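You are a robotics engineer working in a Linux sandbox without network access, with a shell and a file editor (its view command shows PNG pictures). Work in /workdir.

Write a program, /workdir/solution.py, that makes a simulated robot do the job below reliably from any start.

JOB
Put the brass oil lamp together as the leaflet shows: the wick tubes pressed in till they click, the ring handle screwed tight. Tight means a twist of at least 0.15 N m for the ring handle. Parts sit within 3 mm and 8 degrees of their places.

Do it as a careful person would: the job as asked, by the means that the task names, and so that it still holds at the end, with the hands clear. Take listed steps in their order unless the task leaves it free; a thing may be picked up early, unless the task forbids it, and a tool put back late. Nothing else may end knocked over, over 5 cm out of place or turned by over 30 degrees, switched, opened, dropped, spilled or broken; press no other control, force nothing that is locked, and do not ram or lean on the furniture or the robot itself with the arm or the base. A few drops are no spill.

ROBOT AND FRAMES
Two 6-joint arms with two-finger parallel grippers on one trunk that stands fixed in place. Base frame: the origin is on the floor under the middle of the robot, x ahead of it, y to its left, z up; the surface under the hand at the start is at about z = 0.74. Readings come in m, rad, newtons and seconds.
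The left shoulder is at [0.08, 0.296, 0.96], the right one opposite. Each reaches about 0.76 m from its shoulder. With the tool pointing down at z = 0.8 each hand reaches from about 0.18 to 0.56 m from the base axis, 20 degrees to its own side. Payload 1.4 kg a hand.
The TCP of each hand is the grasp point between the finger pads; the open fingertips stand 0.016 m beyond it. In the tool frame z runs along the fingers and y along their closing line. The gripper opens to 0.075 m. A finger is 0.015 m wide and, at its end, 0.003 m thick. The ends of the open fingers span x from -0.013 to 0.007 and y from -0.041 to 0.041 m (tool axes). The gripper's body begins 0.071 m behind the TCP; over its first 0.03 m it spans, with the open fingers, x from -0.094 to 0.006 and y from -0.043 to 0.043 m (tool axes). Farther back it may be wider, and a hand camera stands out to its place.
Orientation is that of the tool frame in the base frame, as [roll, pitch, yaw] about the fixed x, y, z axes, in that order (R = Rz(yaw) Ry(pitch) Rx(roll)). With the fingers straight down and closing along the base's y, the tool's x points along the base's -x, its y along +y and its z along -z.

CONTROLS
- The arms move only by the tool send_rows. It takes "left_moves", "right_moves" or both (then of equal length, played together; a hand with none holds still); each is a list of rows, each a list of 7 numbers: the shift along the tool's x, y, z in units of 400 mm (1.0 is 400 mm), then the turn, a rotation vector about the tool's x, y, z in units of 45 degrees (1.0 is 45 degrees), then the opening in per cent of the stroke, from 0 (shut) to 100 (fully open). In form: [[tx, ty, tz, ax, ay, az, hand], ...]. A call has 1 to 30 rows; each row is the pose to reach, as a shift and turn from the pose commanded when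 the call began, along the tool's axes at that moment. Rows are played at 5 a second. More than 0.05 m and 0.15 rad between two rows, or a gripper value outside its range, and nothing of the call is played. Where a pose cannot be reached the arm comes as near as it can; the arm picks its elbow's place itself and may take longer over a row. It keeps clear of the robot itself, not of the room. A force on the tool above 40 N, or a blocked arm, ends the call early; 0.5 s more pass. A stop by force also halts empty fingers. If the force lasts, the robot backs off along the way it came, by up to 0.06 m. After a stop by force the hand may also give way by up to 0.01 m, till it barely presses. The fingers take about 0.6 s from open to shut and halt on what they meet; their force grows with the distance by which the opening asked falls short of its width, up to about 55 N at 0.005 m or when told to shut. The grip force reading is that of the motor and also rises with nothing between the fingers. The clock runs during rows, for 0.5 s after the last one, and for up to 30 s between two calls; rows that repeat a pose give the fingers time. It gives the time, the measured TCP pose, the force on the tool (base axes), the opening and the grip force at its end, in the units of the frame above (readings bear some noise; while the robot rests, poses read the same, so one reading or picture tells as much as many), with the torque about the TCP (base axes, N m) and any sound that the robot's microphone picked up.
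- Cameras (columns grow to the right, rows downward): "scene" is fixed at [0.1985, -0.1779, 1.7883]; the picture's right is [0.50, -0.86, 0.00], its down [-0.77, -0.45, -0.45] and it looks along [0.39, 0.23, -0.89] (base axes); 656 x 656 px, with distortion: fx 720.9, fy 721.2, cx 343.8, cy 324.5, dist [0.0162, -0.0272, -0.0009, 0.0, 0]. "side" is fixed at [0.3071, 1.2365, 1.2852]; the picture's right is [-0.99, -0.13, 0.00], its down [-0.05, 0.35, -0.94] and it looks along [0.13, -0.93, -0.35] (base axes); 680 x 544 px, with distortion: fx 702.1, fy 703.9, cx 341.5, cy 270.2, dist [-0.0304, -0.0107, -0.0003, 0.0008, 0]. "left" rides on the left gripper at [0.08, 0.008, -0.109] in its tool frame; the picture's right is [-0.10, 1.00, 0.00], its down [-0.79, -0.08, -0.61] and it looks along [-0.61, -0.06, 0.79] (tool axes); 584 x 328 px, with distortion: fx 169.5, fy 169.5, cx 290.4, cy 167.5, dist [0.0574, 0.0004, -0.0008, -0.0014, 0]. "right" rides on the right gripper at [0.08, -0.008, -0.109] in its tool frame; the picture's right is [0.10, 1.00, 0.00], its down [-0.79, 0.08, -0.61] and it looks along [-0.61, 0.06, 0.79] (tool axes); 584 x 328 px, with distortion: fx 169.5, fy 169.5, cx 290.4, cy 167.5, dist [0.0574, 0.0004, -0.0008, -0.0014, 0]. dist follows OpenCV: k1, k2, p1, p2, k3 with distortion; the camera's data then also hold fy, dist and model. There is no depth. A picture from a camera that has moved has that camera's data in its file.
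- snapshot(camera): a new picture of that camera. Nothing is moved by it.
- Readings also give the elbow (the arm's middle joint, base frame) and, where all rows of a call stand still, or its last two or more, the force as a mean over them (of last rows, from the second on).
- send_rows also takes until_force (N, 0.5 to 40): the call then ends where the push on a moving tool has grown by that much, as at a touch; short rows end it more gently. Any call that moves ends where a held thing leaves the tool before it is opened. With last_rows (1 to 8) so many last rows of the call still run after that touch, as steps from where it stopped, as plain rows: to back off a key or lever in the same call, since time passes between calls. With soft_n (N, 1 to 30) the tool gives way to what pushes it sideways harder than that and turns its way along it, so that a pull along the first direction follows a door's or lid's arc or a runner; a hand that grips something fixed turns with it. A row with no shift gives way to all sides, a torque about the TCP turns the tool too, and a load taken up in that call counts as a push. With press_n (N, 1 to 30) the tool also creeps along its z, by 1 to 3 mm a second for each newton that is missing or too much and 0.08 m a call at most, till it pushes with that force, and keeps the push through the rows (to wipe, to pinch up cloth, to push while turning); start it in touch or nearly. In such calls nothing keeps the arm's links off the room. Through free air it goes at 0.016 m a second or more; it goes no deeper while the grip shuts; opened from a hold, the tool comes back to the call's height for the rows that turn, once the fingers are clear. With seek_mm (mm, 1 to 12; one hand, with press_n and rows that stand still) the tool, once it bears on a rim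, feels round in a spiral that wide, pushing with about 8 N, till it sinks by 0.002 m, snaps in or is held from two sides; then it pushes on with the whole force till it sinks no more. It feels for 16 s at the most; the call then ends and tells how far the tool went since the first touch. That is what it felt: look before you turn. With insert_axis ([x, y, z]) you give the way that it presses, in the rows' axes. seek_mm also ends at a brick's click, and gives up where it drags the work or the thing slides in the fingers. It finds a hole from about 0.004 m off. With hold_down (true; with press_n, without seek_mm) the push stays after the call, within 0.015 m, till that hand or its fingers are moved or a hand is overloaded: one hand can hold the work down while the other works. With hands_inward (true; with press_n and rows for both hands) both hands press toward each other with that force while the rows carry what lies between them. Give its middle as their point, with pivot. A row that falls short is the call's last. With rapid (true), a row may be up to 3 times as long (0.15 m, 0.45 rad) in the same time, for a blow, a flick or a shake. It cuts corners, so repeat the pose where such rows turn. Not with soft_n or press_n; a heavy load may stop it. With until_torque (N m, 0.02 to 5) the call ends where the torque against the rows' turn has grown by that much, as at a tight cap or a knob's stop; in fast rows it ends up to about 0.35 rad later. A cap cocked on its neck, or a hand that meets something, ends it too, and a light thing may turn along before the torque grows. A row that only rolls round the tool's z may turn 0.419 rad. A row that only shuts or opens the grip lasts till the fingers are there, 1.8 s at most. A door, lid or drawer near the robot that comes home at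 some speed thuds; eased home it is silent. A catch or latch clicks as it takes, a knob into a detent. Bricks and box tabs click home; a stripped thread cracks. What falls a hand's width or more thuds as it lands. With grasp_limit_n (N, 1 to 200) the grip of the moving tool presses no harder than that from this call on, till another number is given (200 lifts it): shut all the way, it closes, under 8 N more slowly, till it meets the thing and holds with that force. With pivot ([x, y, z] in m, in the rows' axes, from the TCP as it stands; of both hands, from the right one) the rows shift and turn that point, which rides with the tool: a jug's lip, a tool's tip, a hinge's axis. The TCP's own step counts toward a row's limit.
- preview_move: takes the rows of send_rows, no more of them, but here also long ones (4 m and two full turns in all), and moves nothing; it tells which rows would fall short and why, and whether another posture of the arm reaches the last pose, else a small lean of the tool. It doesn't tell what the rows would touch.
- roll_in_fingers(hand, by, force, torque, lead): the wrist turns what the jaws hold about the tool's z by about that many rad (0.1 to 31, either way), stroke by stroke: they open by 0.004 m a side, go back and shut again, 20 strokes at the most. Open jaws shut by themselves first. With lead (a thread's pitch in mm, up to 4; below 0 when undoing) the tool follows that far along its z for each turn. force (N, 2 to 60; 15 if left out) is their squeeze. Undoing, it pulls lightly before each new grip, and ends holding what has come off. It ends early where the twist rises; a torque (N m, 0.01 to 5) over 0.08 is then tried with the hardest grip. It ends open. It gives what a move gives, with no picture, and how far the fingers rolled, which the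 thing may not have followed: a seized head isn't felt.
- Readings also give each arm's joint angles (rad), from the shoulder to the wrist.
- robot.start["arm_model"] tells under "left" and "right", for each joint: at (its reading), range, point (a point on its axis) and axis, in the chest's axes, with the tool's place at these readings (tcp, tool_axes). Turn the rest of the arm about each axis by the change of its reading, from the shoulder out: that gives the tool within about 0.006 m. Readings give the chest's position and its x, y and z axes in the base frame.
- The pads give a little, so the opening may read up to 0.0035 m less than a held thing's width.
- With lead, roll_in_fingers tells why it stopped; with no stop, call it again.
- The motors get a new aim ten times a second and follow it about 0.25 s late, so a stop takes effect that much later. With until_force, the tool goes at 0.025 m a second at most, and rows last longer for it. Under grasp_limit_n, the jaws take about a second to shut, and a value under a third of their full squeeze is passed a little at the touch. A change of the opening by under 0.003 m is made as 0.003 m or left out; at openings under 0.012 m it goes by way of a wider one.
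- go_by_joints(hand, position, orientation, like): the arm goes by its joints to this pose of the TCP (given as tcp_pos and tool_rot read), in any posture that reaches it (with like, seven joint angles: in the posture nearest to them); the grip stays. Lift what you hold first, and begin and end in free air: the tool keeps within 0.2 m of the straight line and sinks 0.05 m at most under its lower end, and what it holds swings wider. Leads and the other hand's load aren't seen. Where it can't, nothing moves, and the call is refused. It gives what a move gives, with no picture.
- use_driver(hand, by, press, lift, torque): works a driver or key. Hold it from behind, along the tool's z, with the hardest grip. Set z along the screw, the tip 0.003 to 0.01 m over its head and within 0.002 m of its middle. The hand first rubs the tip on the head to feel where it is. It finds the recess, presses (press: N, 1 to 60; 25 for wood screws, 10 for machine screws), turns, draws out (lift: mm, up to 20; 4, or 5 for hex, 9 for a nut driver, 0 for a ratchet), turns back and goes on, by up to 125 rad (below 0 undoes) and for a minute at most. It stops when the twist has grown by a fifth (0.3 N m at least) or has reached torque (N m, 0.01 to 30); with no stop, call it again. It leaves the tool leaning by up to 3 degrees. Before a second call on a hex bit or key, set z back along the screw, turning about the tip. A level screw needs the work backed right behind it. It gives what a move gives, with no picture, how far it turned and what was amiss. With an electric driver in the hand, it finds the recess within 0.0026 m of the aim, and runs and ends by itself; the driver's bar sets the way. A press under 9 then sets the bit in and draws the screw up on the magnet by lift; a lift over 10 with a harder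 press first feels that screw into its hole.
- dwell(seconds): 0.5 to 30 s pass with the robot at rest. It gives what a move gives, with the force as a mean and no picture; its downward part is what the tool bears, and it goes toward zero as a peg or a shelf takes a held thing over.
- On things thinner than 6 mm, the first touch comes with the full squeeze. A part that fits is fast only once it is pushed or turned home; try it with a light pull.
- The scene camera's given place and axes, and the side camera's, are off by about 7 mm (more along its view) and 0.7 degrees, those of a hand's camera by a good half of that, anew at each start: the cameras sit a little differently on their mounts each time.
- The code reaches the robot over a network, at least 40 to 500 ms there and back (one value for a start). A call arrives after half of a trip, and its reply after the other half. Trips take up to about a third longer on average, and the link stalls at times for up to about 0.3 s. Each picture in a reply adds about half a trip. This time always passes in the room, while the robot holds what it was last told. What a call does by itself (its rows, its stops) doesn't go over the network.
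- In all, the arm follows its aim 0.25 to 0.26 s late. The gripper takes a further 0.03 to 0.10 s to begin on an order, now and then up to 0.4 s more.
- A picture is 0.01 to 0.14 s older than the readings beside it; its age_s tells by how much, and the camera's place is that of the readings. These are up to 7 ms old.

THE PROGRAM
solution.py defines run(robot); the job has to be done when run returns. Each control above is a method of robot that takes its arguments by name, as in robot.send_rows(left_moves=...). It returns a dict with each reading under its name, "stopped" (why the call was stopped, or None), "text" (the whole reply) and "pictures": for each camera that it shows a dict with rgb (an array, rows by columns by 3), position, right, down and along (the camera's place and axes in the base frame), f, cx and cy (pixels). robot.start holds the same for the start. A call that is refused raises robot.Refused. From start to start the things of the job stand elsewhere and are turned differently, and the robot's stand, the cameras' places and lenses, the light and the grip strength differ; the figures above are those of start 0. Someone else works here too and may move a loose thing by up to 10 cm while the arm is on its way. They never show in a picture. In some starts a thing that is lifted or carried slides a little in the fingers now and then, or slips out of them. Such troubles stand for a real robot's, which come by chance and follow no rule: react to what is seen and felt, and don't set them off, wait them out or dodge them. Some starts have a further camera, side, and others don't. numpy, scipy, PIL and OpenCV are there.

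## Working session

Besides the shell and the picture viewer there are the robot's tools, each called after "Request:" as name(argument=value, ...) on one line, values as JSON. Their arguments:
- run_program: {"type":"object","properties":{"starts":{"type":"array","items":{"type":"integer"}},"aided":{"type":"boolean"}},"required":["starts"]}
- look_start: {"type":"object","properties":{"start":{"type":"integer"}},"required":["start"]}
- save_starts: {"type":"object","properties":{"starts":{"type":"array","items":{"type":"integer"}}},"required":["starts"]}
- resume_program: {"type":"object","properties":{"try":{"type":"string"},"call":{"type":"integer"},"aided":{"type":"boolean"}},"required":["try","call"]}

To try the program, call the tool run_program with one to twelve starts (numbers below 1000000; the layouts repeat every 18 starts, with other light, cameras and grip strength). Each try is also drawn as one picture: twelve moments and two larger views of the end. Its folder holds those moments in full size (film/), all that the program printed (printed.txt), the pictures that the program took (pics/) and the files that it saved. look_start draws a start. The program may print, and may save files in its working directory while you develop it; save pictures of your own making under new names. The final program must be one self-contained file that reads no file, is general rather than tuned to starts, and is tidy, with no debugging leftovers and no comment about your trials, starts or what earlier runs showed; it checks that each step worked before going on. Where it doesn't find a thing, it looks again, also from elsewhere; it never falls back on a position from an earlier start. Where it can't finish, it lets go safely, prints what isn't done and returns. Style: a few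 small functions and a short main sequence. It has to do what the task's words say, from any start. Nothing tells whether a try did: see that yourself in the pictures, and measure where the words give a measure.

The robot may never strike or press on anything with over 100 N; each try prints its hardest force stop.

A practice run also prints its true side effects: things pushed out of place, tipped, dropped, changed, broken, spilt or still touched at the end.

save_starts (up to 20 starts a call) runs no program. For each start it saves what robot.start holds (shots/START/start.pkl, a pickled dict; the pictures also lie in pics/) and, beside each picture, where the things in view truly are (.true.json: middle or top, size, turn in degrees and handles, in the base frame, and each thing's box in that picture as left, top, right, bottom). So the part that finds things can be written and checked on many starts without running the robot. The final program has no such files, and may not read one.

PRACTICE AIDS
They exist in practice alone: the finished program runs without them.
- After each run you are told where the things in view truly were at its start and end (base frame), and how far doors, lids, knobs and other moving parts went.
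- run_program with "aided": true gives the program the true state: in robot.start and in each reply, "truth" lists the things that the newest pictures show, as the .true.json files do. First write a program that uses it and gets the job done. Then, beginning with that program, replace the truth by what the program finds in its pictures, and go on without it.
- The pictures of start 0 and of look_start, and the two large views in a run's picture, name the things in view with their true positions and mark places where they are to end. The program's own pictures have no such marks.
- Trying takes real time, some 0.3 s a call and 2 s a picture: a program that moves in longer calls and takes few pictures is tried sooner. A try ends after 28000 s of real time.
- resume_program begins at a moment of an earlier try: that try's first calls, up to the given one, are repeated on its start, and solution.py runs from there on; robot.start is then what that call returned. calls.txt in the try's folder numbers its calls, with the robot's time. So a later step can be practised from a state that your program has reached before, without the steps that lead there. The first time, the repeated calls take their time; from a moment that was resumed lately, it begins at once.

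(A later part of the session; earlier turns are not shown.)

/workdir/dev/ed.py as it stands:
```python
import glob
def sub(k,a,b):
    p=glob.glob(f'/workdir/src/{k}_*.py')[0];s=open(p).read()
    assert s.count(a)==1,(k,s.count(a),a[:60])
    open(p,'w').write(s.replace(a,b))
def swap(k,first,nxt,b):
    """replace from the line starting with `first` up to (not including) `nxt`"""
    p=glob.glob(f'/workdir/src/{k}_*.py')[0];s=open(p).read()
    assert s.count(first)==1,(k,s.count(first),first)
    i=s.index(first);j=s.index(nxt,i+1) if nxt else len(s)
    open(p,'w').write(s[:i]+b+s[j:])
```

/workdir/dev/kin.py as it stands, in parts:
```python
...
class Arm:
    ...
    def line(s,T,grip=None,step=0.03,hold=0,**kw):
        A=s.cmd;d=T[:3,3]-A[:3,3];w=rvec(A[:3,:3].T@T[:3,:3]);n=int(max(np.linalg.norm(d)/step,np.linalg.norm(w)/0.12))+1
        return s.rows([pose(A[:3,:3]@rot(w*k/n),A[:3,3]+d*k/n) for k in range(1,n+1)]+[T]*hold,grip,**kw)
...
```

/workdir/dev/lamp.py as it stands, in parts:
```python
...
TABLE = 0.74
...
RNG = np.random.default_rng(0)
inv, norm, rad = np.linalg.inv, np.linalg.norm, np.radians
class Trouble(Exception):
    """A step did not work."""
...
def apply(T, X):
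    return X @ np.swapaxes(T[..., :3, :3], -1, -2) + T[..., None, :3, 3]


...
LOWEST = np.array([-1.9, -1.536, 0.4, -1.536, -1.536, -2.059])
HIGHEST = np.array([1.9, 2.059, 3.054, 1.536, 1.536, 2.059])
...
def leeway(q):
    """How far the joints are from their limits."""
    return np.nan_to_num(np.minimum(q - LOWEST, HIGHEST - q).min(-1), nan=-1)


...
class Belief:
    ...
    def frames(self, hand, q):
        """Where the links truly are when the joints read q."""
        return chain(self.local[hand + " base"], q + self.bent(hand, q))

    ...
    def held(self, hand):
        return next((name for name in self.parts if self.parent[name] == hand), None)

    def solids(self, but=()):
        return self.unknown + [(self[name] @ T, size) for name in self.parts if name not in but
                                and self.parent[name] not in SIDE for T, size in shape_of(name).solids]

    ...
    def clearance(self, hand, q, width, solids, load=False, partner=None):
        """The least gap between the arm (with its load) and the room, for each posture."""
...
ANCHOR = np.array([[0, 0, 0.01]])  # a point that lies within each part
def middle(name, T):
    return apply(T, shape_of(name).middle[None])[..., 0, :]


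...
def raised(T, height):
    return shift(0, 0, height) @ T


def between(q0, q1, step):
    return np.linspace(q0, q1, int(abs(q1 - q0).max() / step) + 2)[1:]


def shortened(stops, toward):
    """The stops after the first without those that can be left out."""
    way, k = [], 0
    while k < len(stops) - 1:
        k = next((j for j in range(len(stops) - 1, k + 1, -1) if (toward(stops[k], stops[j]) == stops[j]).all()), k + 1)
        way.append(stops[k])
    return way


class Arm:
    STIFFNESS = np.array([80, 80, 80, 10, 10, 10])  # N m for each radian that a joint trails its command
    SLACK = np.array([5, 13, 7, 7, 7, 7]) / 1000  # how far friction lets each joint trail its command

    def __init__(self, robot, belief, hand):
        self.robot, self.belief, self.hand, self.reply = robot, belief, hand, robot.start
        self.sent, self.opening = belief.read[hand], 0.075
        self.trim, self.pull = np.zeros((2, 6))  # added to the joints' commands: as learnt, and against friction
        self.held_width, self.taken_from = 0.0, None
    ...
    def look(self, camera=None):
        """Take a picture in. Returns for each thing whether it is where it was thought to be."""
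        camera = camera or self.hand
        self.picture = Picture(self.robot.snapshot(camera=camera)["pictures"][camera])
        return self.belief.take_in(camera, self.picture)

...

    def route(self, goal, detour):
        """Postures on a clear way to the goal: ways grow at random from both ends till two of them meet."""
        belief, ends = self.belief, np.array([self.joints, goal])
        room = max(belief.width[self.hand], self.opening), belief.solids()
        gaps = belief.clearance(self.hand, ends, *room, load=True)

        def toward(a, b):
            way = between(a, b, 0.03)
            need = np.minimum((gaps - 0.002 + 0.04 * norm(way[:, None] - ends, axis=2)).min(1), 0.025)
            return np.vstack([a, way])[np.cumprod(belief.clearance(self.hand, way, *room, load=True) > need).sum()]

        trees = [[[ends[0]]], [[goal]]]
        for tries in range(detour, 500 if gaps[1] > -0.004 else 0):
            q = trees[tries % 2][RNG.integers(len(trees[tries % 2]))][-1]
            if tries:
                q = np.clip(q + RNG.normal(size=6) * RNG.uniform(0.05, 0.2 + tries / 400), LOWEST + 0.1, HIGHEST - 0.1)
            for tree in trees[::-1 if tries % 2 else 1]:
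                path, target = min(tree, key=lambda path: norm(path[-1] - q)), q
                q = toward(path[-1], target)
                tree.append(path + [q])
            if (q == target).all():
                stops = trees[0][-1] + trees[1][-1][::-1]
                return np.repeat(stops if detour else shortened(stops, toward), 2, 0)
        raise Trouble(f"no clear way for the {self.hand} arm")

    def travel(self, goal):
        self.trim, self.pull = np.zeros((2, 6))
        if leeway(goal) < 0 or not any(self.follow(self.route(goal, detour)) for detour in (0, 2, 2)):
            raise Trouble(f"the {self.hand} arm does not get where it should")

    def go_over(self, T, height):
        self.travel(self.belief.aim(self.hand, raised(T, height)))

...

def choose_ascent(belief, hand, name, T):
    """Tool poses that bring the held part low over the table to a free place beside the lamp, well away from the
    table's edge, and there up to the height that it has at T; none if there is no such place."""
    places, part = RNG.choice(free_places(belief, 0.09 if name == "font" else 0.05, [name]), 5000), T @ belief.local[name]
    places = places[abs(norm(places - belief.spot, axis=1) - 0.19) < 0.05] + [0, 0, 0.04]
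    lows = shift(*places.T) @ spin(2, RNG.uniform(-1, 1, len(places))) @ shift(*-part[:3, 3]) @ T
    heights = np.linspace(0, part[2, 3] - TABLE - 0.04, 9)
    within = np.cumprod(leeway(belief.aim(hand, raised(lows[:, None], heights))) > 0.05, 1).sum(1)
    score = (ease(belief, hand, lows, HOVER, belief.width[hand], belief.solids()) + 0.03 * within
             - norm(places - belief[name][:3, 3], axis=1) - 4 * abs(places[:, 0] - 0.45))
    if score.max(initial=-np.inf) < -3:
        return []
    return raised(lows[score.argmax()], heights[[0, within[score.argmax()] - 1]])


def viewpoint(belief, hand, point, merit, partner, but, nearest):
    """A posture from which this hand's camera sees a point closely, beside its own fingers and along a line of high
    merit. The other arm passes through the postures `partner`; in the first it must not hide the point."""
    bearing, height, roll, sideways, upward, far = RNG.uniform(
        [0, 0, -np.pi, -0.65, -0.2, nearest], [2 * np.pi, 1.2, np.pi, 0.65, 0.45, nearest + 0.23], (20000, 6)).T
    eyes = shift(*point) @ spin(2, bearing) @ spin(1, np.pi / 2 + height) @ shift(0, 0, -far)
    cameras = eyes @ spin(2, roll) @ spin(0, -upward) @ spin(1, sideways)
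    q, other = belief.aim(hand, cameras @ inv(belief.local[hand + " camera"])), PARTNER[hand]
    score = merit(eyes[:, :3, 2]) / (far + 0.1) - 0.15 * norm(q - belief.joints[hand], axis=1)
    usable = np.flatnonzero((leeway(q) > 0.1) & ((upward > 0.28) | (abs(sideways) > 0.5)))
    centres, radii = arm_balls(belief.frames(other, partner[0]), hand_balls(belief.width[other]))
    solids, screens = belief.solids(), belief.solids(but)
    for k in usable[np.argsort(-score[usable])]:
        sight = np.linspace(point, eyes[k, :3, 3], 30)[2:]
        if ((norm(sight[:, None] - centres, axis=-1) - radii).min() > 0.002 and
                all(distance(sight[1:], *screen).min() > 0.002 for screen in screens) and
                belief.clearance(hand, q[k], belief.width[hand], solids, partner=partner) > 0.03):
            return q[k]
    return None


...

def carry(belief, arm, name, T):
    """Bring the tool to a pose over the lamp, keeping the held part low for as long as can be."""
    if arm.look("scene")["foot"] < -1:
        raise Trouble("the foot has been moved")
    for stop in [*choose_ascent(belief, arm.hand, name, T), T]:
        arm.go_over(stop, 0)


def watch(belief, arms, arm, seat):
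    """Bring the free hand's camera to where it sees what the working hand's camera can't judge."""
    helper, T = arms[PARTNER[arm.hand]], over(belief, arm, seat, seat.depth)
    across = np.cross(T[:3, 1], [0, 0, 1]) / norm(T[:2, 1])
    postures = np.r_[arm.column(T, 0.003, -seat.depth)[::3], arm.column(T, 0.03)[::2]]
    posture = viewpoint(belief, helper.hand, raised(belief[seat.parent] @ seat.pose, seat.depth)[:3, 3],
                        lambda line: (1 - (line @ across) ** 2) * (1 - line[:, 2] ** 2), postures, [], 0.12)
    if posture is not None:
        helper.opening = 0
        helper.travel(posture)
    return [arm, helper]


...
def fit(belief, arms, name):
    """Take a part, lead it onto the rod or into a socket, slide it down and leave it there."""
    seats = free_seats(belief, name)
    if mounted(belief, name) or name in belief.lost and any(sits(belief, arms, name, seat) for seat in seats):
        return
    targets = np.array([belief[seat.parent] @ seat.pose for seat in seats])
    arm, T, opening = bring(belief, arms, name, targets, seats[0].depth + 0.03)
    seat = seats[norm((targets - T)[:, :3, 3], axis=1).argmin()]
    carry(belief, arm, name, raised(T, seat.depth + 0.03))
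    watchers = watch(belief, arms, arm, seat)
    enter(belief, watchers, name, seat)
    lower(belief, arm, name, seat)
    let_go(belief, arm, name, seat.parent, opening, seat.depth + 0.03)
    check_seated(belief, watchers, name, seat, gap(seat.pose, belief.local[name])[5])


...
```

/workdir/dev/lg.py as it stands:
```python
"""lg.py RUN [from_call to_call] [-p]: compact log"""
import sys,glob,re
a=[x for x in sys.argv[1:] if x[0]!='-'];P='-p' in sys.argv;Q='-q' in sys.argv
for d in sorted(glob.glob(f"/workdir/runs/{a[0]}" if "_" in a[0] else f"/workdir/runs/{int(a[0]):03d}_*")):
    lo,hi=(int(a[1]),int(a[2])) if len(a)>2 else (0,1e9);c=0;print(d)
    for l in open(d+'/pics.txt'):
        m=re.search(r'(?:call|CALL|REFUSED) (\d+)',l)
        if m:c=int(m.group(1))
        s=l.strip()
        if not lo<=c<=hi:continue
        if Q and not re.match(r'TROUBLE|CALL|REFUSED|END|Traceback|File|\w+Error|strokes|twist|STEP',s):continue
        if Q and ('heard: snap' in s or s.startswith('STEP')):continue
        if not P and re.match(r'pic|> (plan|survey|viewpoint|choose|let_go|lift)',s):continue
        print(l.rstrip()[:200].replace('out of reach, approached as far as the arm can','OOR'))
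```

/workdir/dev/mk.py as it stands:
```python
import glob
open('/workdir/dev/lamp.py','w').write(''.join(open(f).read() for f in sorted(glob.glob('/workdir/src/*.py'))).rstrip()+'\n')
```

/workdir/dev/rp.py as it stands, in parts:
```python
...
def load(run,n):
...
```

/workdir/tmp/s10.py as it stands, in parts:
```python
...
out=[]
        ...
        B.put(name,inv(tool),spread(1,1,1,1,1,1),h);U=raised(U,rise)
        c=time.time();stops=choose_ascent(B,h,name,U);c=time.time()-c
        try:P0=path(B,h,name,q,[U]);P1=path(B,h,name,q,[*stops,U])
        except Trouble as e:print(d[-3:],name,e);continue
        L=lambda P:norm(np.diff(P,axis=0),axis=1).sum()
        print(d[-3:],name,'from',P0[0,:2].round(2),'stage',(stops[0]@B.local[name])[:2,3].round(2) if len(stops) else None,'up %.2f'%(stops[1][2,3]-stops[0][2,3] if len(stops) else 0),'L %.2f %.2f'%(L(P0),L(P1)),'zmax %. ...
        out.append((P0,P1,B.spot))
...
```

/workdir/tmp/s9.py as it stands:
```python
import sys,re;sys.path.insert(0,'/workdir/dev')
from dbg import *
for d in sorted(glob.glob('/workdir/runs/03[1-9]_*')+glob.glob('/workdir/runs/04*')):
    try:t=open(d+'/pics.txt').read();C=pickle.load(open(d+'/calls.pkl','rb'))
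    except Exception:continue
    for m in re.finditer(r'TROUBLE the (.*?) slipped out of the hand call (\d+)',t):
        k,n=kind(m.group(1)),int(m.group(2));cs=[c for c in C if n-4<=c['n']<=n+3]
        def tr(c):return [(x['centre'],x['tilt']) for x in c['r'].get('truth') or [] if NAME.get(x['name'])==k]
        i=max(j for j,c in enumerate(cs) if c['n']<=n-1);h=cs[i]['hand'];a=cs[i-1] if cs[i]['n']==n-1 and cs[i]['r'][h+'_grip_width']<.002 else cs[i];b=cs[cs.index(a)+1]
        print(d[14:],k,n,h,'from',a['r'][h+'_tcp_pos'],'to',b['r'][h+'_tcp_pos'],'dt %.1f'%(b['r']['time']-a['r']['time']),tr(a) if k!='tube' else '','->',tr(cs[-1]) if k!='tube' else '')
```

View /workdir/tmp/a.png

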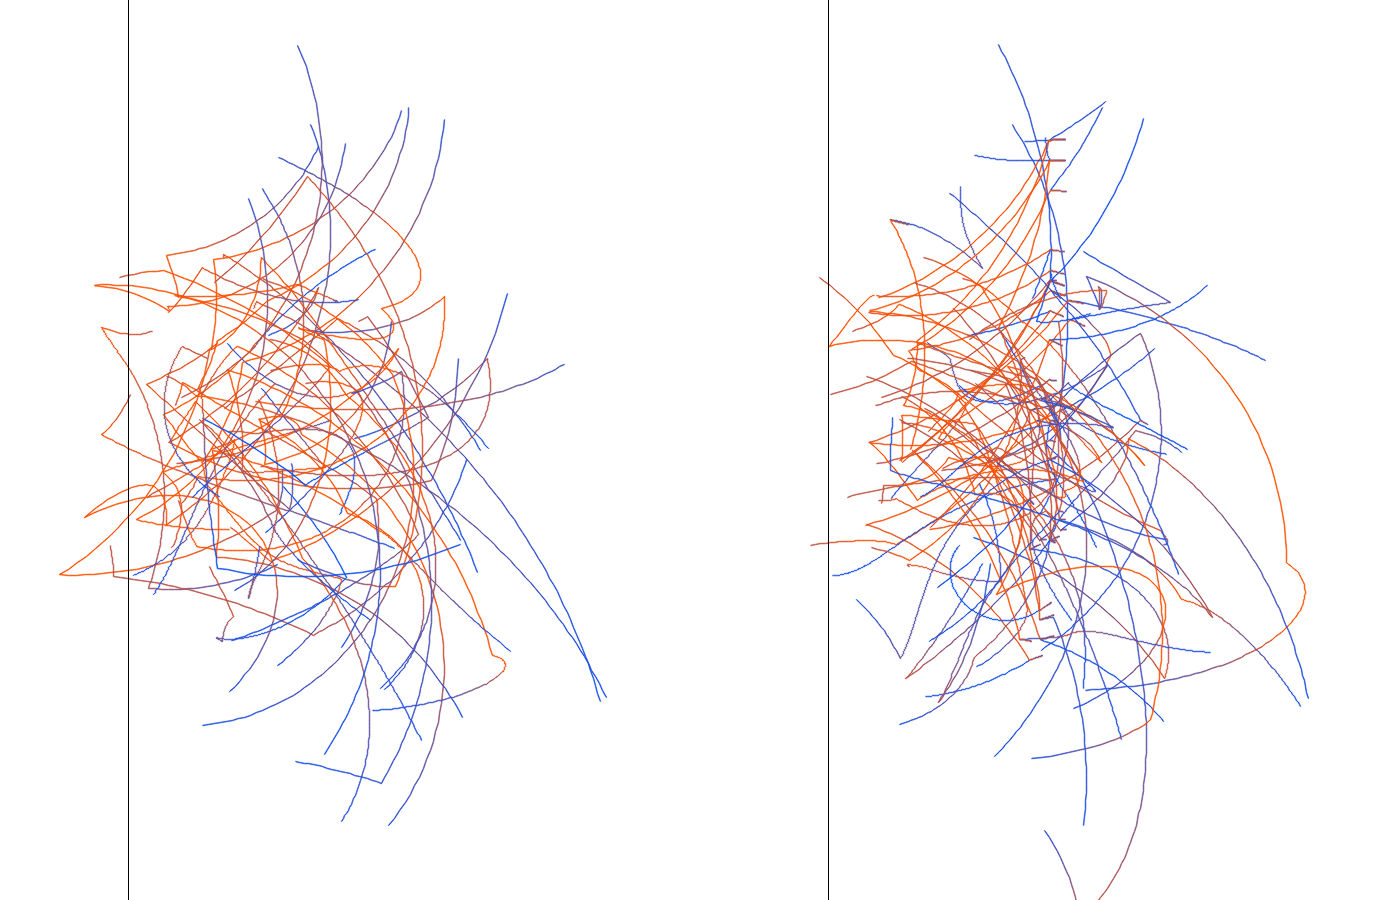

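```bash
cd /workdir/dev; cat > e.py <<'E'
from ed import *
swap(6,"def choose_ascent(","def viewpoint(","")
swap(7,"def carry(","def watch(","")
sub(7,'''    carry(belief, arm, name, raised(T, seat.depth + 0.03))
''','''    if arm.look("scene")["foot"] < -1:
        raise Trouble("the foot has been moved")
    arm.go_over(T, seat.depth + 0.03)
''')
swap(5,"def shortened(","class Arm",'''def shortened(stops, clear):
    """The stops of a way without those that can be left out."""
    way, k = [stops[0]], 0
    while k < len(stops) - 1:
        k = next((j for j in range(len(stops) - 1, k + 1, -1) if clear(stops[k], stops[j])), k + 1)
        way.append(stops[k])
    return way


def peril(points):
    """How bad a fall from there would be: worse from higher up, near the table's edge and far from the arms."""
    x, y, z = np.moveaxis(points, -1, 0)
    return np.maximum(z - TABLE, 0.08) * (1 + 12 * np.maximum(np.maximum(0.4 - x, np.hypot(x, abs(y) - 0.3) - 0.54), 0))


def safer(stops, clear, place):
    """A way bent by trial so that a load, which is at place(posture), keeps low and over the middle of the table."""
    stops = np.vstack([stops[0], *(between(a, b, 0.3) for a, b in zip(stops, stops[1:]))])
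    for k in np.tile(np.arange(1, len(stops) - 1), 25):
        (before, now, after), (straighten, scatter) = stops[k - 1:k + 2], RNG.random((2, 60, 1)) ** 2
        trials = now + straighten * ((before + after) / 2 - now) + 0.15 * scatter * RNG.normal(size=(60, 6))
        ways = np.r_[np.linspace(before, trials, 3, False), np.linspace(trials, after, 4)]
        points, turns = place(ways), norm(np.diff(ways, axis=0), axis=2)
        cost = (norm(np.diff(points, axis=0), axis=2) + 0.03 * turns) * peril((points[1:] + points[:-1]) / 2)
        q = trials[(cost + 0.03 * turns ** 2).sum(0).argmin()]
        if leeway(q) > 0.05 and clear(before, q) and clear(q, after):
            stops[k] = q
    return stops


''')
swap(5,"    def route(","    def travel(",'''    def route(self, goal, detour):
        """Postures on a clear way to the goal: ways grow at random from both ends till two of them meet."""
        belief, ends, name = self.belief, np.array([self.joints, goal]), self.belief.held(self.hand)
        room = max(belief.width[self.hand], self.opening), belief.solids()
        gaps = belief.clearance(self.hand, ends, *room, load=True)

        def toward(a, b):
            way = between(a, b, 0.03)
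            need = np.minimum((gaps - 0.002 + 0.04 * norm(way[:, None] - ends, axis=2)).min(1), 0.025)
            return np.vstack([a, way])[np.cumprod(belief.clearance(self.hand, way, *room, load=True) > need).sum()]

        def clear(a, b):
            return (toward(a, b) == b).all()

        trees = [[[ends[0]]], [[goal]]]
        for tries in range(detour, 500 if gaps[1] > -0.004 else 0):
            q = trees[tries % 2][RNG.integers(len(trees[tries % 2]))][-1]
            if tries:
                q = np.clip(q + RNG.normal(size=6) * RNG.uniform(0.05, 0.2 + tries / 400), LOWEST + 0.1, HIGHEST - 0.1)
            for tree in trees[::-1 if tries % 2 else 1]:
                path, target = min(tree, key=lambda path: norm(path[-1] - q)), q
                q = toward(path[-1], target)
                tree.append(path + [q])
            if (q == target).all():
                stops = trees[0][-1] + trees[1][-1][::-1]
                stops = stops if detour else shortened(stops, clear)
                if name and not detour:
                    stops = safer(stops, clear, lambda q: middle(name, belief.frames(self.hand, q)[6] @ belief.local[name]))
                return np.repeat(stops[1:], 2, 0)
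        raise Trouble(f"no clear way for the {self.hand} arm")

''')
E
python e.py && python mk.py; cd ../tmp; python - <<'E'
s=open('s10.py').read()
s=s.replace("c=time.time();stops=choose_ascent(B,h,name,U);c=time.time()-c","stops=[]")
s=s.replace("try:P0=path(B,h,name,q,[U]);P1=path(B,h,name,q,[*stops,U])","""try:
            lamp.safer=lambda s,*a:s;P0=path(B,h,name,q,[U]);lamp.safer=safer;c=time.time();P1=path(B,h,name,q,[U]);c=time.time()-c""")
s=s.replace("""'stage',(stops[0]@B.local[name])[:2,3].round(2) if len(stops) else None,'up %.2f'%(stops[1][2,3]-stops[0][2,3] if len(stops) else 0)""","'cpu %.1f'%c,'R %.3f %.3f'%tuple((norm(np.diff(P,axis=0),axis=1)*peril(P[1:])).sum() for P in(P0,P1))")
open('s10.py','w').write(s)
E
cat > pp.py <<'E'
import pickle,numpy as np,cv2
o=pickle.load(open('paths0.pkl','rb'))+pickle.load(open('paths1.pkl','rb'))
im=np.full((900,1400,3),255,np.uint8)
for k in 0,1:
    for r in o:
        P=r[k]
        for a,b in zip(P,P[1:]):
            f=np.clip((a[2]-.78)/.22,0,1);px=lambda p:(int(k*700+(p[0]-.1)*1000),int(450-p[1]*1000))
            cv2.line(im,px(a),px(b),(int(255*(1-f)),80,int(255*f)),1,16)
    cv2.line(im,(k*700+128,0),(k*700+128,900),(0,0,0))
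cv2.imwrite('a.png',cv2.resize(im,None,fx=.7,fy=.7,interpolation=cv2.INTER_AREA))
E
(OMP_NUM_THREADS=1 python s10.py 0 > p0.txt & OMP_NUM_THREADS=1 python s10.py 1 > p1.txt; wait); cat p0.txt | head -24; python pp.py
```

```text
101 font from [0.51 0.34] cpu 0.7 R 0.104 0.080 L 0.45 0.39 zmax 0.99 0.99 xmin 0.31 0.31
101 tube 1 from [ 0.59 -0.01] cpu 1.4 R 0.270 0.055 L 0.66 0.32 zmax 0.98 0.94 xmin 0.32 0.32
101 tube 2 from [ 0.7  -0.25] cpu 1.3 R 0.155 0.108 L 0.61 0.64 zmax 1.00 0.95 xmin 0.35 0.33
101 tube 3 from [ 0.38 -0.11] cpu 2.8 R 0.186 0.136 L 0.59 0.45 zmax 1.04 1.00 xmin 0.25 0.25
101 cover from [ 0.39 -0.02] cpu 1.0 R 0.276 0.060 L 0.58 0.29 zmax 1.05 0.98 xmin 0.21 0.31
101 ring from [ 0.56 -0.09] cpu 1.4 R 0.150 0.095 L 0.51 0.42 zmax 1.06 1.01 xmin 0.31 0.31
112 font from [0.41 0.33] cpu 1.0 R 0.121 0.111 L 0.49 0.52 zmax 0.99 0.99 xmin 0.27 0.27
112 tube 1 from [ 0.56 -0.01] cpu 1.6 R 0.147 0.136 L 0.51 0.44 zmax 0.94 0.98 xmin 0.21 0.21
112 tube 2 from [ 0.38 -0.03] cpu 3.7 R 0.107 0.041 L 0.41 0.21 zmax 1.05 0.94 xmin 0.31 0.31
112 tube 3 from [0.33 0.11] cpu 1.5 R 0.129 0.057 L 0.42 0.21 zmax 1.00 0.94 xmin 0.28 0.28
112 cover from [ 0.33 -0.24] cpu 1.1 R 0.262 0.092 L 0.50 0.35 zmax 1.11 0.98 xmin 0.27 0.27
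114 font from [0.4  0.41] cpu 1.2 R 0.137 0.132 L 0.63 0.64 zmax 0.99 1.02 xmin 0.30 0.29
114 tube 2 from [0.45 0.01] cpu 2.0 R 0.090 0.032 L 0.41 0.22 zmax 1.01 0.94 xmin 0.36 0.36
114 tube 3 from [ 0.44 -0.2 ] cpu 1.4 R 0.131 0.088 L 0.54 0.38 zmax 0.99 0.97 xmin 0.28 0.28
114 cover from [0.55 0.33] cpu 0.8 R 0.243 0.092 L 0.68 0.51 zmax 1.11 0.98 xmin 0.29 0.30
114 ring from [ 0.38 -0.22] cpu 3.5 R 0.185 0.077 L 0.57 0.35 zmax 1.13 1.00 xmin 0.30 0.30
116 font from [0.56 0.1 ] cpu 0.8 R 0.196 0.099 L 0.52 0.39 zmax 1.09 1.00 xmin 0.27 0.27
116 tube 1 from [ 0.44 -0.06] cpu 1.9 R 0.223 0.039 L 0.66 0.22 zmax 1.15 0.94 xmin 0.33 0.33
116 tube 2 from [ 0.23 -0.12] cpu 2.9 R 0.177 0.068 L 0.35 0.19 zmax 0.96 0.94 xmin 0.20 0.23
116 tube 3 from [ 0.5 -0.1] cpu 2.5 R 0.174 0.088 L 0.52 0.38 zmax 1.00 0.94 xmin 0.23 0.23
116 cover from [0.37 0.12] cpu 1.1 R 0.133 0.081 L 0.37 0.31 zmax 1.02 0.98 xmin 0.27 0.27
116 ring from [ 0.44 -0.37] cpu 1.6 R 0.451 0.139 L 0.90 0.52 zmax 1.26 1.00 xmin 0.27 0.27
118 font from [0.5  0.13] cpu 0.7 R 0.076 0.048 L 0.33 0.25 zmax 0.99 0.99 xmin 0.36 0.36
118 tube 1 from [ 0.33 -0.19] cpu 1.7 R 0.130 0.086 L 0.53 0.33 zmax 1.05 0.94 xmin 0.30 0.30
```

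View /workdir/tmp/a.png

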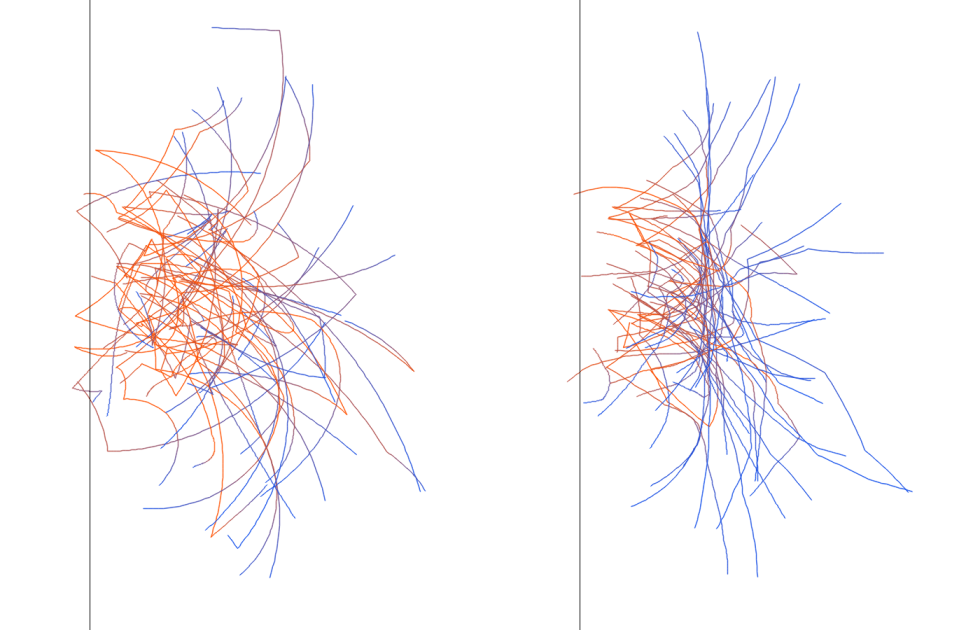

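```bash
cd /workdir/dev; cat > e.py <<'E'
from ed import *
sub(5,'''    return np.maximum(z - TABLE, 0.08) * (1 + 12 * np.maximum(np.maximum(0.4 - x, np.hypot(x, abs(y) - 0.3) - 0.54), 0))
''','''    astray = np.maximum(0.4 - x, np.hypot(x, abs(y) - 0.3) - 0.54)
    return np.maximum(z - TABLE, 0.07) * (1 + 12 * np.maximum(astray, 0))
''')
sub(5,'''                if name and not detour:
                    stops = safer(stops, clear, lambda q: middle(name, belief.frames(self.hand, q)[6] @ belief.local[name]))
                return np.repeat(stops[1:], 2, 0)
''','''                return np.repeat((safer(stops, clear, place) if name and not detour else stops)[1:], 2, 0)
''')
sub(5,'''        trees = [[[ends[0]]], [[goal]]]
''','''        def place(q):
            return apply(belief.frames(self.hand, q)[6] @ belief.local[name], ANCHOR)[..., 0, :]

        trees = [[[ends[0]]], [[goal]]]
''')
E
python e.py && python mk.py
```

```text
(no output)
```

Request:
run_program(starts=[107,118,122,123,124,125,126,127,128,129,130,131], aided=true)

```text
start 107: the program ran to its end; ended at 988 s after 451 calls; force stops 0; side effects: none; picture: runs/039_start107/film.png
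truly, at the start (base frame, m): lamp foot middle [0.557, -0.002, 0.837], turned 92.0 degrees; lamp stem middle [0.394, -0.121, 0.775], turned 62.0 degrees; oil font middle [0.441, 0.198, 0.768], turned -120.0 degrees; font cover middle [0.339, -0.402, 0.753], turned -124.0 degrees; wick tube middle [0.441, -0.047, 0.749], turned 136.0 degrees; wick tube middle [0.446, -0.185, 0.749], turned 106.0 degrees; wick tube middle [0.568, -0.293, 0.749], turned -108.0 degrees; ring handle middle [0.578, -0.18, 0.748], turned 144.0 degrees; parts board middle [0.46, -0.365, 0.753], turned -90.0 degrees
truly, at the end (base frame, m): lamp foot middle [0.315, 0.02, 0.837], turned 124.0 degrees; lamp stem middle [0.316, 0.02, 0.81], turned -67.0 degrees; oil font middle [0.311, 0.035, 0.873], turned -166.0 degrees; font cover middle [0.316, 0.02, 0.913], turned 121.0 degrees; wick tube middle [0.3, 0.078, 0.899], turned 85.0 degrees; wick tube middle [0.272, -0.022, 0.899], turned -159.0 degrees; wick tube middle [0.373, 0.004, 0.899], turned -48.0 degrees; ring handle middle [0.315, 0.02, 0.959], turned -63.0 degrees; parts board middle [0.46, -0.365, 0.753], turned -90.0 degrees
The lamp is put together.

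start 118: the program ran to its end; ended at 919 s after 438 calls; force stops 0; side effects: none; picture: runs/039_start118/film.png
truly, at the start (base frame, m): lamp foot middle [0.581, -0.109, 0.837], turned -153.0 degrees; lamp stem middle [0.737, 0.023, 0.775], turned 166.0 degrees; oil font middle [0.494, 0.156, 0.768], turned 163.0 degrees; font cover middle [0.483, -0.373, 0.753], turned 79.0 degrees; wick tube middle [0.364, -0.077, 0.749], turned -28.0 degrees; wick tube middle [0.5, -0.007, 0.749], turned 65.0 degrees; wick tube middle [0.327, -0.185, 0.749], turned -23.0 degrees; ring handle middle [0.481, -0.233, 0.748], turned -17.0 degrees; parts board middle [0.35, -0.301, 0.753], turned -135.0 degrees
truly, at the end (base frame, m): lamp foot middle [0.358, 0.035, 0.837], turned -116.0 degrees; lamp stem middle [0.358, 0.035, 0.81], turned 125.0 degrees; oil font middle [0.366, 0.048, 0.873], turned 147.0 degrees; font cover middle [0.358, 0.035, 0.913], turned 121.0 degrees; wick tube middle [0.298, 0.039, 0.899], turned -93.0 degrees; wick tube middle [0.391, 0.086, 0.899], turned 106.0 degrees; wick tube middle [0.385, -0.018, 0.899], turned -109.0 degrees; ring handle middle [0.358, 0.035, 0.959], turned 167.0 degrees; parts board middle [0.35, -0.301, 0.753], turned -135.0 degrees
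the ring slipped out of the hand
The lamp is put together.

start 122: the program ran to its end; ended at 989 s after 478 calls; force stops 0; side effects: none; picture: runs/039_start122/film.png
truly, at the start (base frame, m): lamp foot middle [0.607, -0.133, 0.837], turned -85.0 degrees; lamp stem middle [0.468, -0.215, 0.775], turned 47.0 degrees; oil font middle [0.496, 0.108, 0.768], turned -155.0 degrees; font cover middle [0.438, -0.083, 0.753], turned 146.0 degrees; wick tube middle [0.552, -0.298, 0.749], turned 118.0 degrees; wick tube middle [0.334, -0.204, 0.749], turned 158.0 degrees; wick tube middle [0.436, -0.168, 0.749], turned -138.0 degrees; ring handle middle [0.308, -0.375, 0.762], turned -106.0 degrees; parts board middle [0.302, -0.323, 0.753], turned -137.0 degrees
truly, at the end (base frame, m): lamp foot middle [0.335, 0.019, 0.837], turned -43.0 degrees; lamp stem middle [0.336, 0.02, 0.81], turned 100.0 degrees; oil font middle [0.336, 0.034, 0.873], turned 178.0 degrees; font cover middle [0.335, 0.019, 0.913], turned 149.0 degrees; wick tube middle [0.282, -0.009, 0.899], turned -63.0 degrees; wick tube middle [0.338, 0.079, 0.899], turned 179.0 degrees; wick tube middle [0.386, -0.013, 0.899], turned -66.0 degrees; ring handle middle [0.335, 0.019, 0.959], turned 30.0 degrees; parts board middle [0.302, -0.323, 0.753], turned -137.0 degrees
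The lamp is put together.

start 123: the program ran to its end; ended at 921 s after 438 calls; force stops 0; side effects: none; picture: runs/039_start123/film.png
truly, at the start (base frame, m): lamp foot middle [0.492, 0.116, 0.837], turned 15.0 degrees; lamp stem middle [0.546, -0.012, 0.775], turned 19.0 degrees; oil font middle [0.451, 0.417, 0.768], turned 57.0 degrees; font cover middle [0.507, 0.254, 0.753], turned 97.0 degrees; wick tube middle [0.394, 0.154, 0.749], turned -91.0 degrees; wick tube middle [0.335, 0.113, 0.749], turned 120.0 degrees; wick tube middle [0.607, -0.133, 0.749], turned 147.0 degrees; ring handle middle [0.343, -0.204, 0.748], turned -171.0 degrees; parts board middle [0.406, -0.109, 0.753], turned -107.0 degrees; leaflet middle [0.733, 0.205, 0.873], turned -86.0 degrees
truly, at the end (base frame, m): lamp foot middle [0.297, -0.03, 0.837], turned -18.0 degrees; lamp stem middle [0.297, -0.03, 0.81], turned 162.0 degrees; oil font middle [0.284, -0.038, 0.873], turned -59.0 degrees; font cover middle [0.297, -0.03, 0.913], turned 102.0 degrees; wick tube middle [0.245, -0.062, 0.899], turned -58.0 degrees; wick tube middle [0.295, 0.029, 0.899], turned 66.0 degrees; wick tube middle [0.349, -0.06, 0.899], turned -75.0 degrees; ring handle middle [0.297, -0.03, 0.959], turned -72.0 degrees; parts board middle [0.406, -0.109, 0.753], turned -107.0 degrees
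The lamp is put together.

start 124: the program ran to its end; ended at 970 s after 452 calls; force stops 0; side effects: none; picture: runs/039_start124/film.png
truly, at the start (base frame, m): lamp foot middle [0.691, -0.226, 0.837], turned -98.0 degrees; lamp stem middle [0.467, -0.047, 0.775], turned 58.0 degrees; oil font middle [0.593, 0.15, 0.768], turned -39.0 degrees; font cover middle [0.53, -0.257, 0.753], turned 75.0 degrees; wick tube middle [0.453, -0.189, 0.749], turned -117.0 degrees; wick tube middle [0.512, -0.172, 0.749], turned -3.0 degrees; wick tube middle [0.413, -0.1, 0.749], turned -177.0 degrees; ring handle middle [0.511, -0.482, 0.748], turned 46.0 degrees; parts board middle [0.613, -0.419, 0.753], turned -104.0 degrees
truly, at the end (base frame, m): lamp foot middle [0.33, 0.018, 0.837], turned -32.0 degrees; lamp stem middle [0.331, 0.017, 0.81], turned 102.0 degrees; oil font middle [0.316, 0.011, 0.873], turned -66.0 degrees; font cover middle [0.33, 0.017, 0.913], turned 92.0 degrees; wick tube middle [0.275, -0.007, 0.899], turned -53.0 degrees; wick tube middle [0.336, 0.077, 0.899], turned -168.0 degrees; wick tube middle [0.379, -0.017, 0.899], turned -74.0 degrees; ring handle middle [0.33, 0.018, 0.959], turned 160.0 degrees
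the ring slipped out of the hand
The lamp is put together.

start 125: the program ran to its end; ended at 1181 s after 480 calls; force stops 0; side effects: none; picture: runs/039_start125/film.png
truly, at the start (base frame, m): lamp foot middle [0.557, -0.002, 0.837], turned 92.0 degrees; lamp stem middle [0.394, -0.121, 0.775], turned 62.0 degrees; oil font middle [0.441, 0.198, 0.768], turned -120.0 degrees; font cover middle [0.339, -0.402, 0.753], turned -124.0 degrees; wick tube middle [0.441, -0.047, 0.749], turned 136.0 degrees; wick tube middle [0.446, -0.185, 0.749], turned 106.0 degrees; wick tube middle [0.568, -0.293, 0.749], turned -108.0 degrees; ring handle middle [0.578, -0.18, 0.748], turned 144.0 degrees; parts board middle [0.46, -0.365, 0.753], turned -90.0 degrees
truly, at the end (base frame, m): lamp foot middle [0.318, 0.023, 0.837], turned 126.0 degrees; lamp stem middle [0.318, 0.023, 0.81], turned -66.0 degrees; oil font middle [0.321, 0.038, 0.873], turned 169.0 degrees; font cover middle [0.318, 0.024, 0.913], turned 133.0 degrees; wick tube middle [0.262, 0.004, 0.899], turned 127.0 degrees; wick tube middle [0.364, -0.016, 0.899], turned -74.0 degrees; wick tube middle [0.33, 0.083, 0.899], turned 175.0 degrees; ring handle middle [0.318, 0.023, 0.959], turned 71.0 degrees; parts board middle [0.46, -0.365, 0.753], turned -90.0 degrees
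the hand met something
the tube 2 slipped out of the hand
The lamp is put together.

start 126: the program ran to its end; ended at 981 s after 476 calls; force stops 0; side effects: none; picture: runs/039_start126/film.png
truly, at the start (base frame, m): lamp foot middle [0.352, 0.259, 0.837], turned -109.0 degrees; lamp stem middle [0.57, 0.231, 0.775], turned 56.0 degrees; oil font middle [0.558, 0.369, 0.768], turned 93.0 degrees; font cover middle [0.554, 0.088, 0.753], turned 105.0 degrees; wick tube middle [0.654, -0.034, 0.749], turned 53.0 degrees; wick tube middle [0.491, 0.151, 0.749], turned -164.0 degrees; wick tube middle [0.455, -0.15, 0.749], turned -99.0 degrees; ring handle middle [0.603, -0.353, 0.756], turned -51.0 degrees; parts board middle [0.638, -0.26, 0.753], turned -113.0 degrees
truly, at the end (base frame, m): lamp foot middle [0.33, 0.018, 0.837], turned -156.0 degrees; lamp stem middle [0.329, 0.017, 0.81], turned 33.0 degrees; oil font middle [0.338, 0.005, 0.873], turned 36.0 degrees; font cover middle [0.329, 0.017, 0.913], turned 85.0 degrees; wick tube middle [0.354, 0.072, 0.899], turned 79.0 degrees; wick tube middle [0.364, -0.031, 0.899], turned -173.0 degrees; wick tube middle [0.27, 0.011, 0.899], turned -64.0 degrees; ring handle middle [0.33, 0.018, 0.959], turned -60.0 degrees
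The lamp is put together.

start 127: the program ran to its end; ended at 988 s after 448 calls; force stops 0; side effects: none; picture: runs/039_start127/film.png
truly, at the start (base frame, m): lamp foot middle [0.457, 0.081, 0.837], turned -80.0 degrees; lamp stem middle [0.596, 0.273, 0.775], turned 33.0 degrees; oil font middle [0.396, 0.262, 0.768], turned 129.0 degrees; font cover middle [0.427, -0.354, 0.753], turned 78.0 degrees; wick tube middle [0.543, 0.018, 0.749], turned -91.0 degrees; wick tube middle [0.586, 0.061, 0.749], turned -60.0 degrees; wick tube middle [0.362, -0.148, 0.749], turned -141.0 degrees; ring handle middle [0.457, -0.139, 0.748], turned -133.0 degrees; parts board middle [0.541, -0.171, 0.753], turned -103.0 degrees
truly, at the end (base frame, m): lamp foot middle [0.335, 0.028, 0.837], turned -103.0 degrees; lamp stem middle [0.335, 0.028, 0.81], turned 121.0 degrees; oil font middle [0.343, 0.041, 0.873], turned 148.0 degrees; font cover middle [0.335, 0.028, 0.913], turned 83.0 degrees; wick tube middle [0.363, -0.025, 0.899], turned -62.0 degrees; wick tube middle [0.367, 0.079, 0.899], turned 96.0 degrees; wick tube middle [0.275, 0.03, 0.899], turned -61.0 degrees; ring handle middle [0.335, 0.028, 0.959], turned -61.0 degrees
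The lamp is put together.

start 128: the program ran to its end; ended at 845 s after 415 calls; force stops 0; side effects: none; picture: runs/039_start128/film.png
truly, at the start (base frame, m): lamp foot middle [0.493, -0.064, 0.837], turned 8.0 degrees; lamp stem middle [0.447, 0.246, 0.775], turned 118.0 degrees; oil font middle [0.526, 0.102, 0.768], turned 172.0 degrees; font cover middle [0.298, -0.244, 0.753], turned 54.0 degrees; wick tube middle [0.337, -0.097, 0.749], turned 60.0 degrees; wick tube middle [0.573, -0.207, 0.749], turned 137.0 degrees; wick tube middle [0.599, -0.284, 0.749], turned 112.0 degrees; ring handle middle [0.38, -0.394, 0.748], turned 27.0 degrees; parts board middle [0.46, -0.315, 0.753], turned -90.0 degrees
truly, at the end (base frame, m): lamp foot middle [0.319, 0.048, 0.837], turned 21.0 degrees; lamp stem middle [0.319, 0.049, 0.81], turned 76.0 degrees; oil font middle [0.328, 0.061, 0.873], turned 146.0 degrees; font cover middle [0.319, 0.048, 0.913], turned 36.0 degrees; wick tube middle [0.346, -0.005, 0.899], turned -172.0 degrees; wick tube middle [0.352, 0.098, 0.899], turned 153.0 degrees; wick tube middle [0.259, 0.052, 0.899], turned -91.0 degrees; ring handle middle [0.319, 0.048, 0.959], turned 79.0 degrees; parts board middle [0.46, -0.315, 0.753], turned -90.0 degrees
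The lamp is put together.

start 129: the program ran to its end; ended at 1109 s after 489 calls; force stops 0; side effects: none; picture: runs/039_start129/film.png
truly, at the start (base frame, m): lamp foot middle [0.479, 0.104, 0.837], turned -94.0 degrees; lamp stem middle [0.628, 0.003, 0.775], turned 159.0 degrees; oil font middle [0.441, 0.309, 0.768], turned 53.0 degrees; font cover middle [0.415, -0.035, 0.753], turned -94.0 degrees; wick tube middle [0.522, -0.267, 0.749], turned 18.0 degrees; wick tube middle [0.619, 0.11, 0.749], turned -40.0 degrees; wick tube middle [0.339, -0.062, 0.749], turned 176.0 degrees; ring handle middle [0.563, -0.093, 0.766], turned -106.0 degrees; parts board middle [0.556, -0.121, 0.753], turned -88.0 degrees
truly, at the end (base frame, m): lamp foot middle [0.329, 0.08, 0.837], turned -101.0 degrees; lamp stem middle [0.328, 0.08, 0.81], turned -157.0 degrees; oil font middle [0.322, 0.067, 0.873], turned -23.0 degrees; font cover middle [0.328, 0.08, 0.913], turned -110.0 degrees; wick tube middle [0.388, 0.088, 0.899], turned 131.0 degrees; wick tube middle [0.305, 0.025, 0.899], turned -134.0 degrees; wick tube middle [0.292, 0.128, 0.899], turned 80.0 degrees; ring handle middle [0.329, 0.08, 0.959], turned 29.0 degrees
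the stem is not where it was seen
the right arm does not reach
The lamp is put together.

start 130: the program ran to its end; ended at 1012 s after 438 calls; force stops 0; side effects: none; picture: runs/039_start130/film.png
truly, at the start (base frame, m): lamp foot middle [0.533, 0.132, 0.837], turned -102.0 degrees; lamp stem middle [0.487, 0.029, 0.775], turned -24.0 degrees; oil font middle [0.422, 0.326, 0.768], turned 57.0 degrees; font cover middle [0.331, -0.24, 0.753], turned -154.0 degrees; wick tube middle [0.384, -0.026, 0.749], turned -28.0 degrees; wick tube middle [0.57, 0.002, 0.749], turned -113.0 degrees; wick tube middle [0.329, 0.112, 0.749], turned 143.0 degrees; ring handle middle [0.504, -0.113, 0.754], turned -49.0 degrees; parts board middle [0.539, -0.2, 0.753], turned -97.0 degrees
truly, at the end (base frame, m): lamp foot middle [0.275, -0.048, 0.837], turned -158.0 degrees; lamp stem middle [0.275, -0.048, 0.81], turned 127.0 degrees; oil font middle [0.285, -0.06, 0.873], turned 39.0 degrees; font cover middle [0.275, -0.048, 0.913], turned -19.0 degrees; wick tube middle [0.216, -0.058, 0.899], turned -69.0 degrees; wick tube middle [0.314, -0.095, 0.899], turned -63.0 degrees; wick tube middle [0.297, 0.008, 0.899], turned 58.0 degrees; ring handle middle [0.275, -0.048, 0.959], turned -143.0 degrees; parts board middle [0.53, -0.213, 0.753], turned -91.0 degrees
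the ring slipped out of the hand
The lamp is put together.

start 131: the program ran to its end; ended at 1040 s after 476 calls; force stops 0; side effects: none; picture: runs/039_start131/film.png
truly, at the start (base frame, m): lamp foot middle [0.563, 0.068, 0.837], turned 41.0 degrees; lamp stem middle [0.547, 0.253, 0.775], turned 57.0 degrees; oil font middle [0.348, 0.276, 0.768], turned -158.0 degrees; font cover middle [0.554, -0.271, 0.753], turned -57.0 degrees; wick tube middle [0.47, 0.2, 0.749], turned -108.0 degrees; wick tube middle [0.39, 0.12, 0.749], turned -34.0 degrees; wick tube middle [0.434, 0.054, 0.749], turned 22.0 degrees; ring handle middle [0.6, -0.198, 0.755], turned -62.0 degrees; parts board middle [0.524, -0.147, 0.753], turned -64.0 degrees
truly, at the end (base frame, m): lamp foot middle [0.266, -0.063, 0.837], turned -11.0 degrees; lamp stem middle [0.266, -0.063, 0.81], turned 167.0 degrees; oil font middle [0.281, -0.065, 0.873], turned 83.0 degrees; font cover middle [0.266, -0.063, 0.913], turned -12.0 degrees; wick tube middle [0.326, -0.071, 0.899], turned 57.0 degrees; wick tube middle [0.23, -0.112, 0.899], turned 137.0 degrees; wick tube middle [0.242, -0.008, 0.899], turned 81.0 degrees; ring handle middle [0.266, -0.063, 0.959], turned -9.0 degrees
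the stem slipped out of the hand
The lamp is put together.
```

```bash
cd /workdir/dev; python lg.py 39 -q | grep -v "^END\|twist\|strokes\|torque grew" | cut -c1-250; python ../tmp/s9.py | grep ^039 | cut -c1-220; grep -B14 -m1 "TROUBLE the hand met" ../runs/039_start125/pics.txt | cut -c1-200;  grep -B14 -m1 "TROUBLE the right arm does" ../runs/039_start129/pics.txt | cut -c1-200
```

```text
/workdir/runs/039_start107
/workdir/runs/039_start118
  TROUBLE the ring slipped out of the hand call 329
/workdir/runs/039_start122
/workdir/runs/039_start123
/workdir/runs/039_start124
     TROUBLE the ring slipped out of the hand call 326
/workdir/runs/039_start125
   CALL 68 send_rows right None right hand OOR: row 1 (row 1: the arm would meet the other arm; short by 0.016 m and 0.052 rad)
  TROUBLE the hand met something call 69
    TROUBLE the tube 2 slipped out of the hand call 217
/workdir/runs/039_start126
/workdir/runs/039_start127
/workdir/runs/039_start128
/workdir/runs/039_start129
   TROUBLE the stem is not where it was seen call 59
  TROUBLE the right arm does not reach call 207
/workdir/runs/039_start130
     TROUBLE the ring slipped out of the hand call 314
/workdir/runs/039_start131
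 TROUBLE the stem slipped out of the hand call 61
039_start118 ring 329 right from [0.4876, -0.2132, 0.8105] to [0.4626, -0.1804, 0.8215] dt 7.4 [([0.481, -0.233, 0.796], 98)] -> [([0.468, -0.17, 0.748], 98)]
039_start124 ring 326 right from [0.4576, -0.3537, 0.7599] to [0.4576, -0.3548, 0.7903] dt 3.0 [([0.459, -0.337, 0.748], 98)] -> [([0.46, -0.34, 0.748], 98)]
039_start125 tube 217 right from [0.3848, -0.1825, 0.8033] to [0.3888, -0.1828, 0.7832] dt 3.8  -> 
039_start130 ring 314 right from [0.517, -0.0825, 0.8099] to [0.453, -0.1259, 0.8096] dt 13.1 [([0.502, -0.113, 0.799], 84)] -> [([0.51, -0.114, 0.755], 83)]
039_start131 stem 61 left from [0.548, 0.2469, 0.8624] to [0.4325, 0.1187, 0.8575] dt 11.1 [([0.546, 0.253, 0.824], 2)] -> [([0.386, 0.133, 0.754], 91)]
    pic 11 right right:181/1.00/1.2 foot:116/0.93/1.7 stem:78/0.79/1.4 ring:19/1.00/1.2 t2:41/0.76/0.5 t1:29/0.52/0.6
   miss [-1.5  0.8 -0.2] [0. 0. 0. 0. 0. 0.]
    pic 12 right right:181/0.98/0.8 foot:103/0.46/1.5 stem:97/0.79/1.2 ring:48/0.88/1.4 t2:49/0.73/0.7
   > lift right stem call 59 t 102
     pic 13 right foot:118/0.93/1.7 stem:57/0.75/0.8 ring:16/1.00/0.5 t2:40/0.62/0.5 t1:22/0.41/0.5
  = put [0.322 0.022 0.845] [ 0.42 -0.08 -0.9 ]
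  pic 14 scene board:93/1.00/0.7 foot:146/1.00/1.3 font:200/0.81/0.7 ring:121/0.74/0.4 t2:33/0.85/0.7
 > watch right call 64 t 123
  > viewpoint left call 64 t 123
   = [-0.396   0.8794  1.2284  1.1207 -1.0033 -0.0283]
 > enter stem call 65 t 127
   pic 15 right board:180/0.97/2.6 foot:60/1.00/2.2 stem:22/0.95/0.4 font:27/0.67/1.3 ring:66/0.80/0.9 cover:56/0.80/1.3 t2:28/0.54/0.4 t1:31/0.55/0.2 t3:15/0.20/1.2
   pic 16 left left:91/1.00/2.4 board:43/0.95/1.6 foot:396/0.94/3.2 stem:243/0.78/2.0 t2:30/0.57/1.6 t1:15/0.67/0.7 cover:31/0.90/1.1
   CALL 68 send_rows right None right hand out of reach, approached as far as the arm can: row 1 (row 1: the arm would meet the other arm; short by 0.016 m and 0.052 rad)
  TROUBLE the hand met something call 69
  pic 67 scene board:202/0.89/1.1 foot:135/0.99/1.0 font:68/0.75/1.9 ring:122/0.56/0.7 cover:67/0.94/0.5 t3:32/0.50/0.5
 > watch right call 197 t 387
  > viewpoint left call 197 t 387
   = [-0.371  -0.2168  2.5919 -0.0499  0.15    1.2539]
 > enter tube 2 call 198 t 391
   pic 68 right font:425/0.66/3.1 t2:17/0.94/0.5
   pic 69 left left:86/0.97/1.2 foot:79/0.62/3.1 font:266/0.80/3.7 t1:60/0.97/0.5 t2:46/0.37/0.7 t3:24/0.83/1.1
   miss [-1.4  0.2 -2.5] [0. 0. 0. 0. 0. 0.]
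   miss [ 1.5 -0.6  1.4] [-3. -5. -6.  9.  6.  1.]
   miss [-0.1 -0.6 -0.1] [-1. -5. -2.  8.  2.  3.]
   pic 70 right font:336/0.53/1.7 stem:82/0.71/1.2
   pic 71 left left:86/0.97/1.2 foot:78/0.96/1.1 font:262/0.82/1.0 t1:62/0.98/0.6 t2:47/0.43/1.6 t3:23/0.70/0.4
   pic 72 right font:330/0.55/0.7 stem:82/0.84/0.8
   pic 73 left left:86/0.97/1.2 foot:79/0.97/0.7 font:263/0.81/0.8 t1:61/0.97/0.3 t2:47/0.47/0.9 t3:23/0.61/0.2
  TROUBLE the right arm does not reach call 207
```

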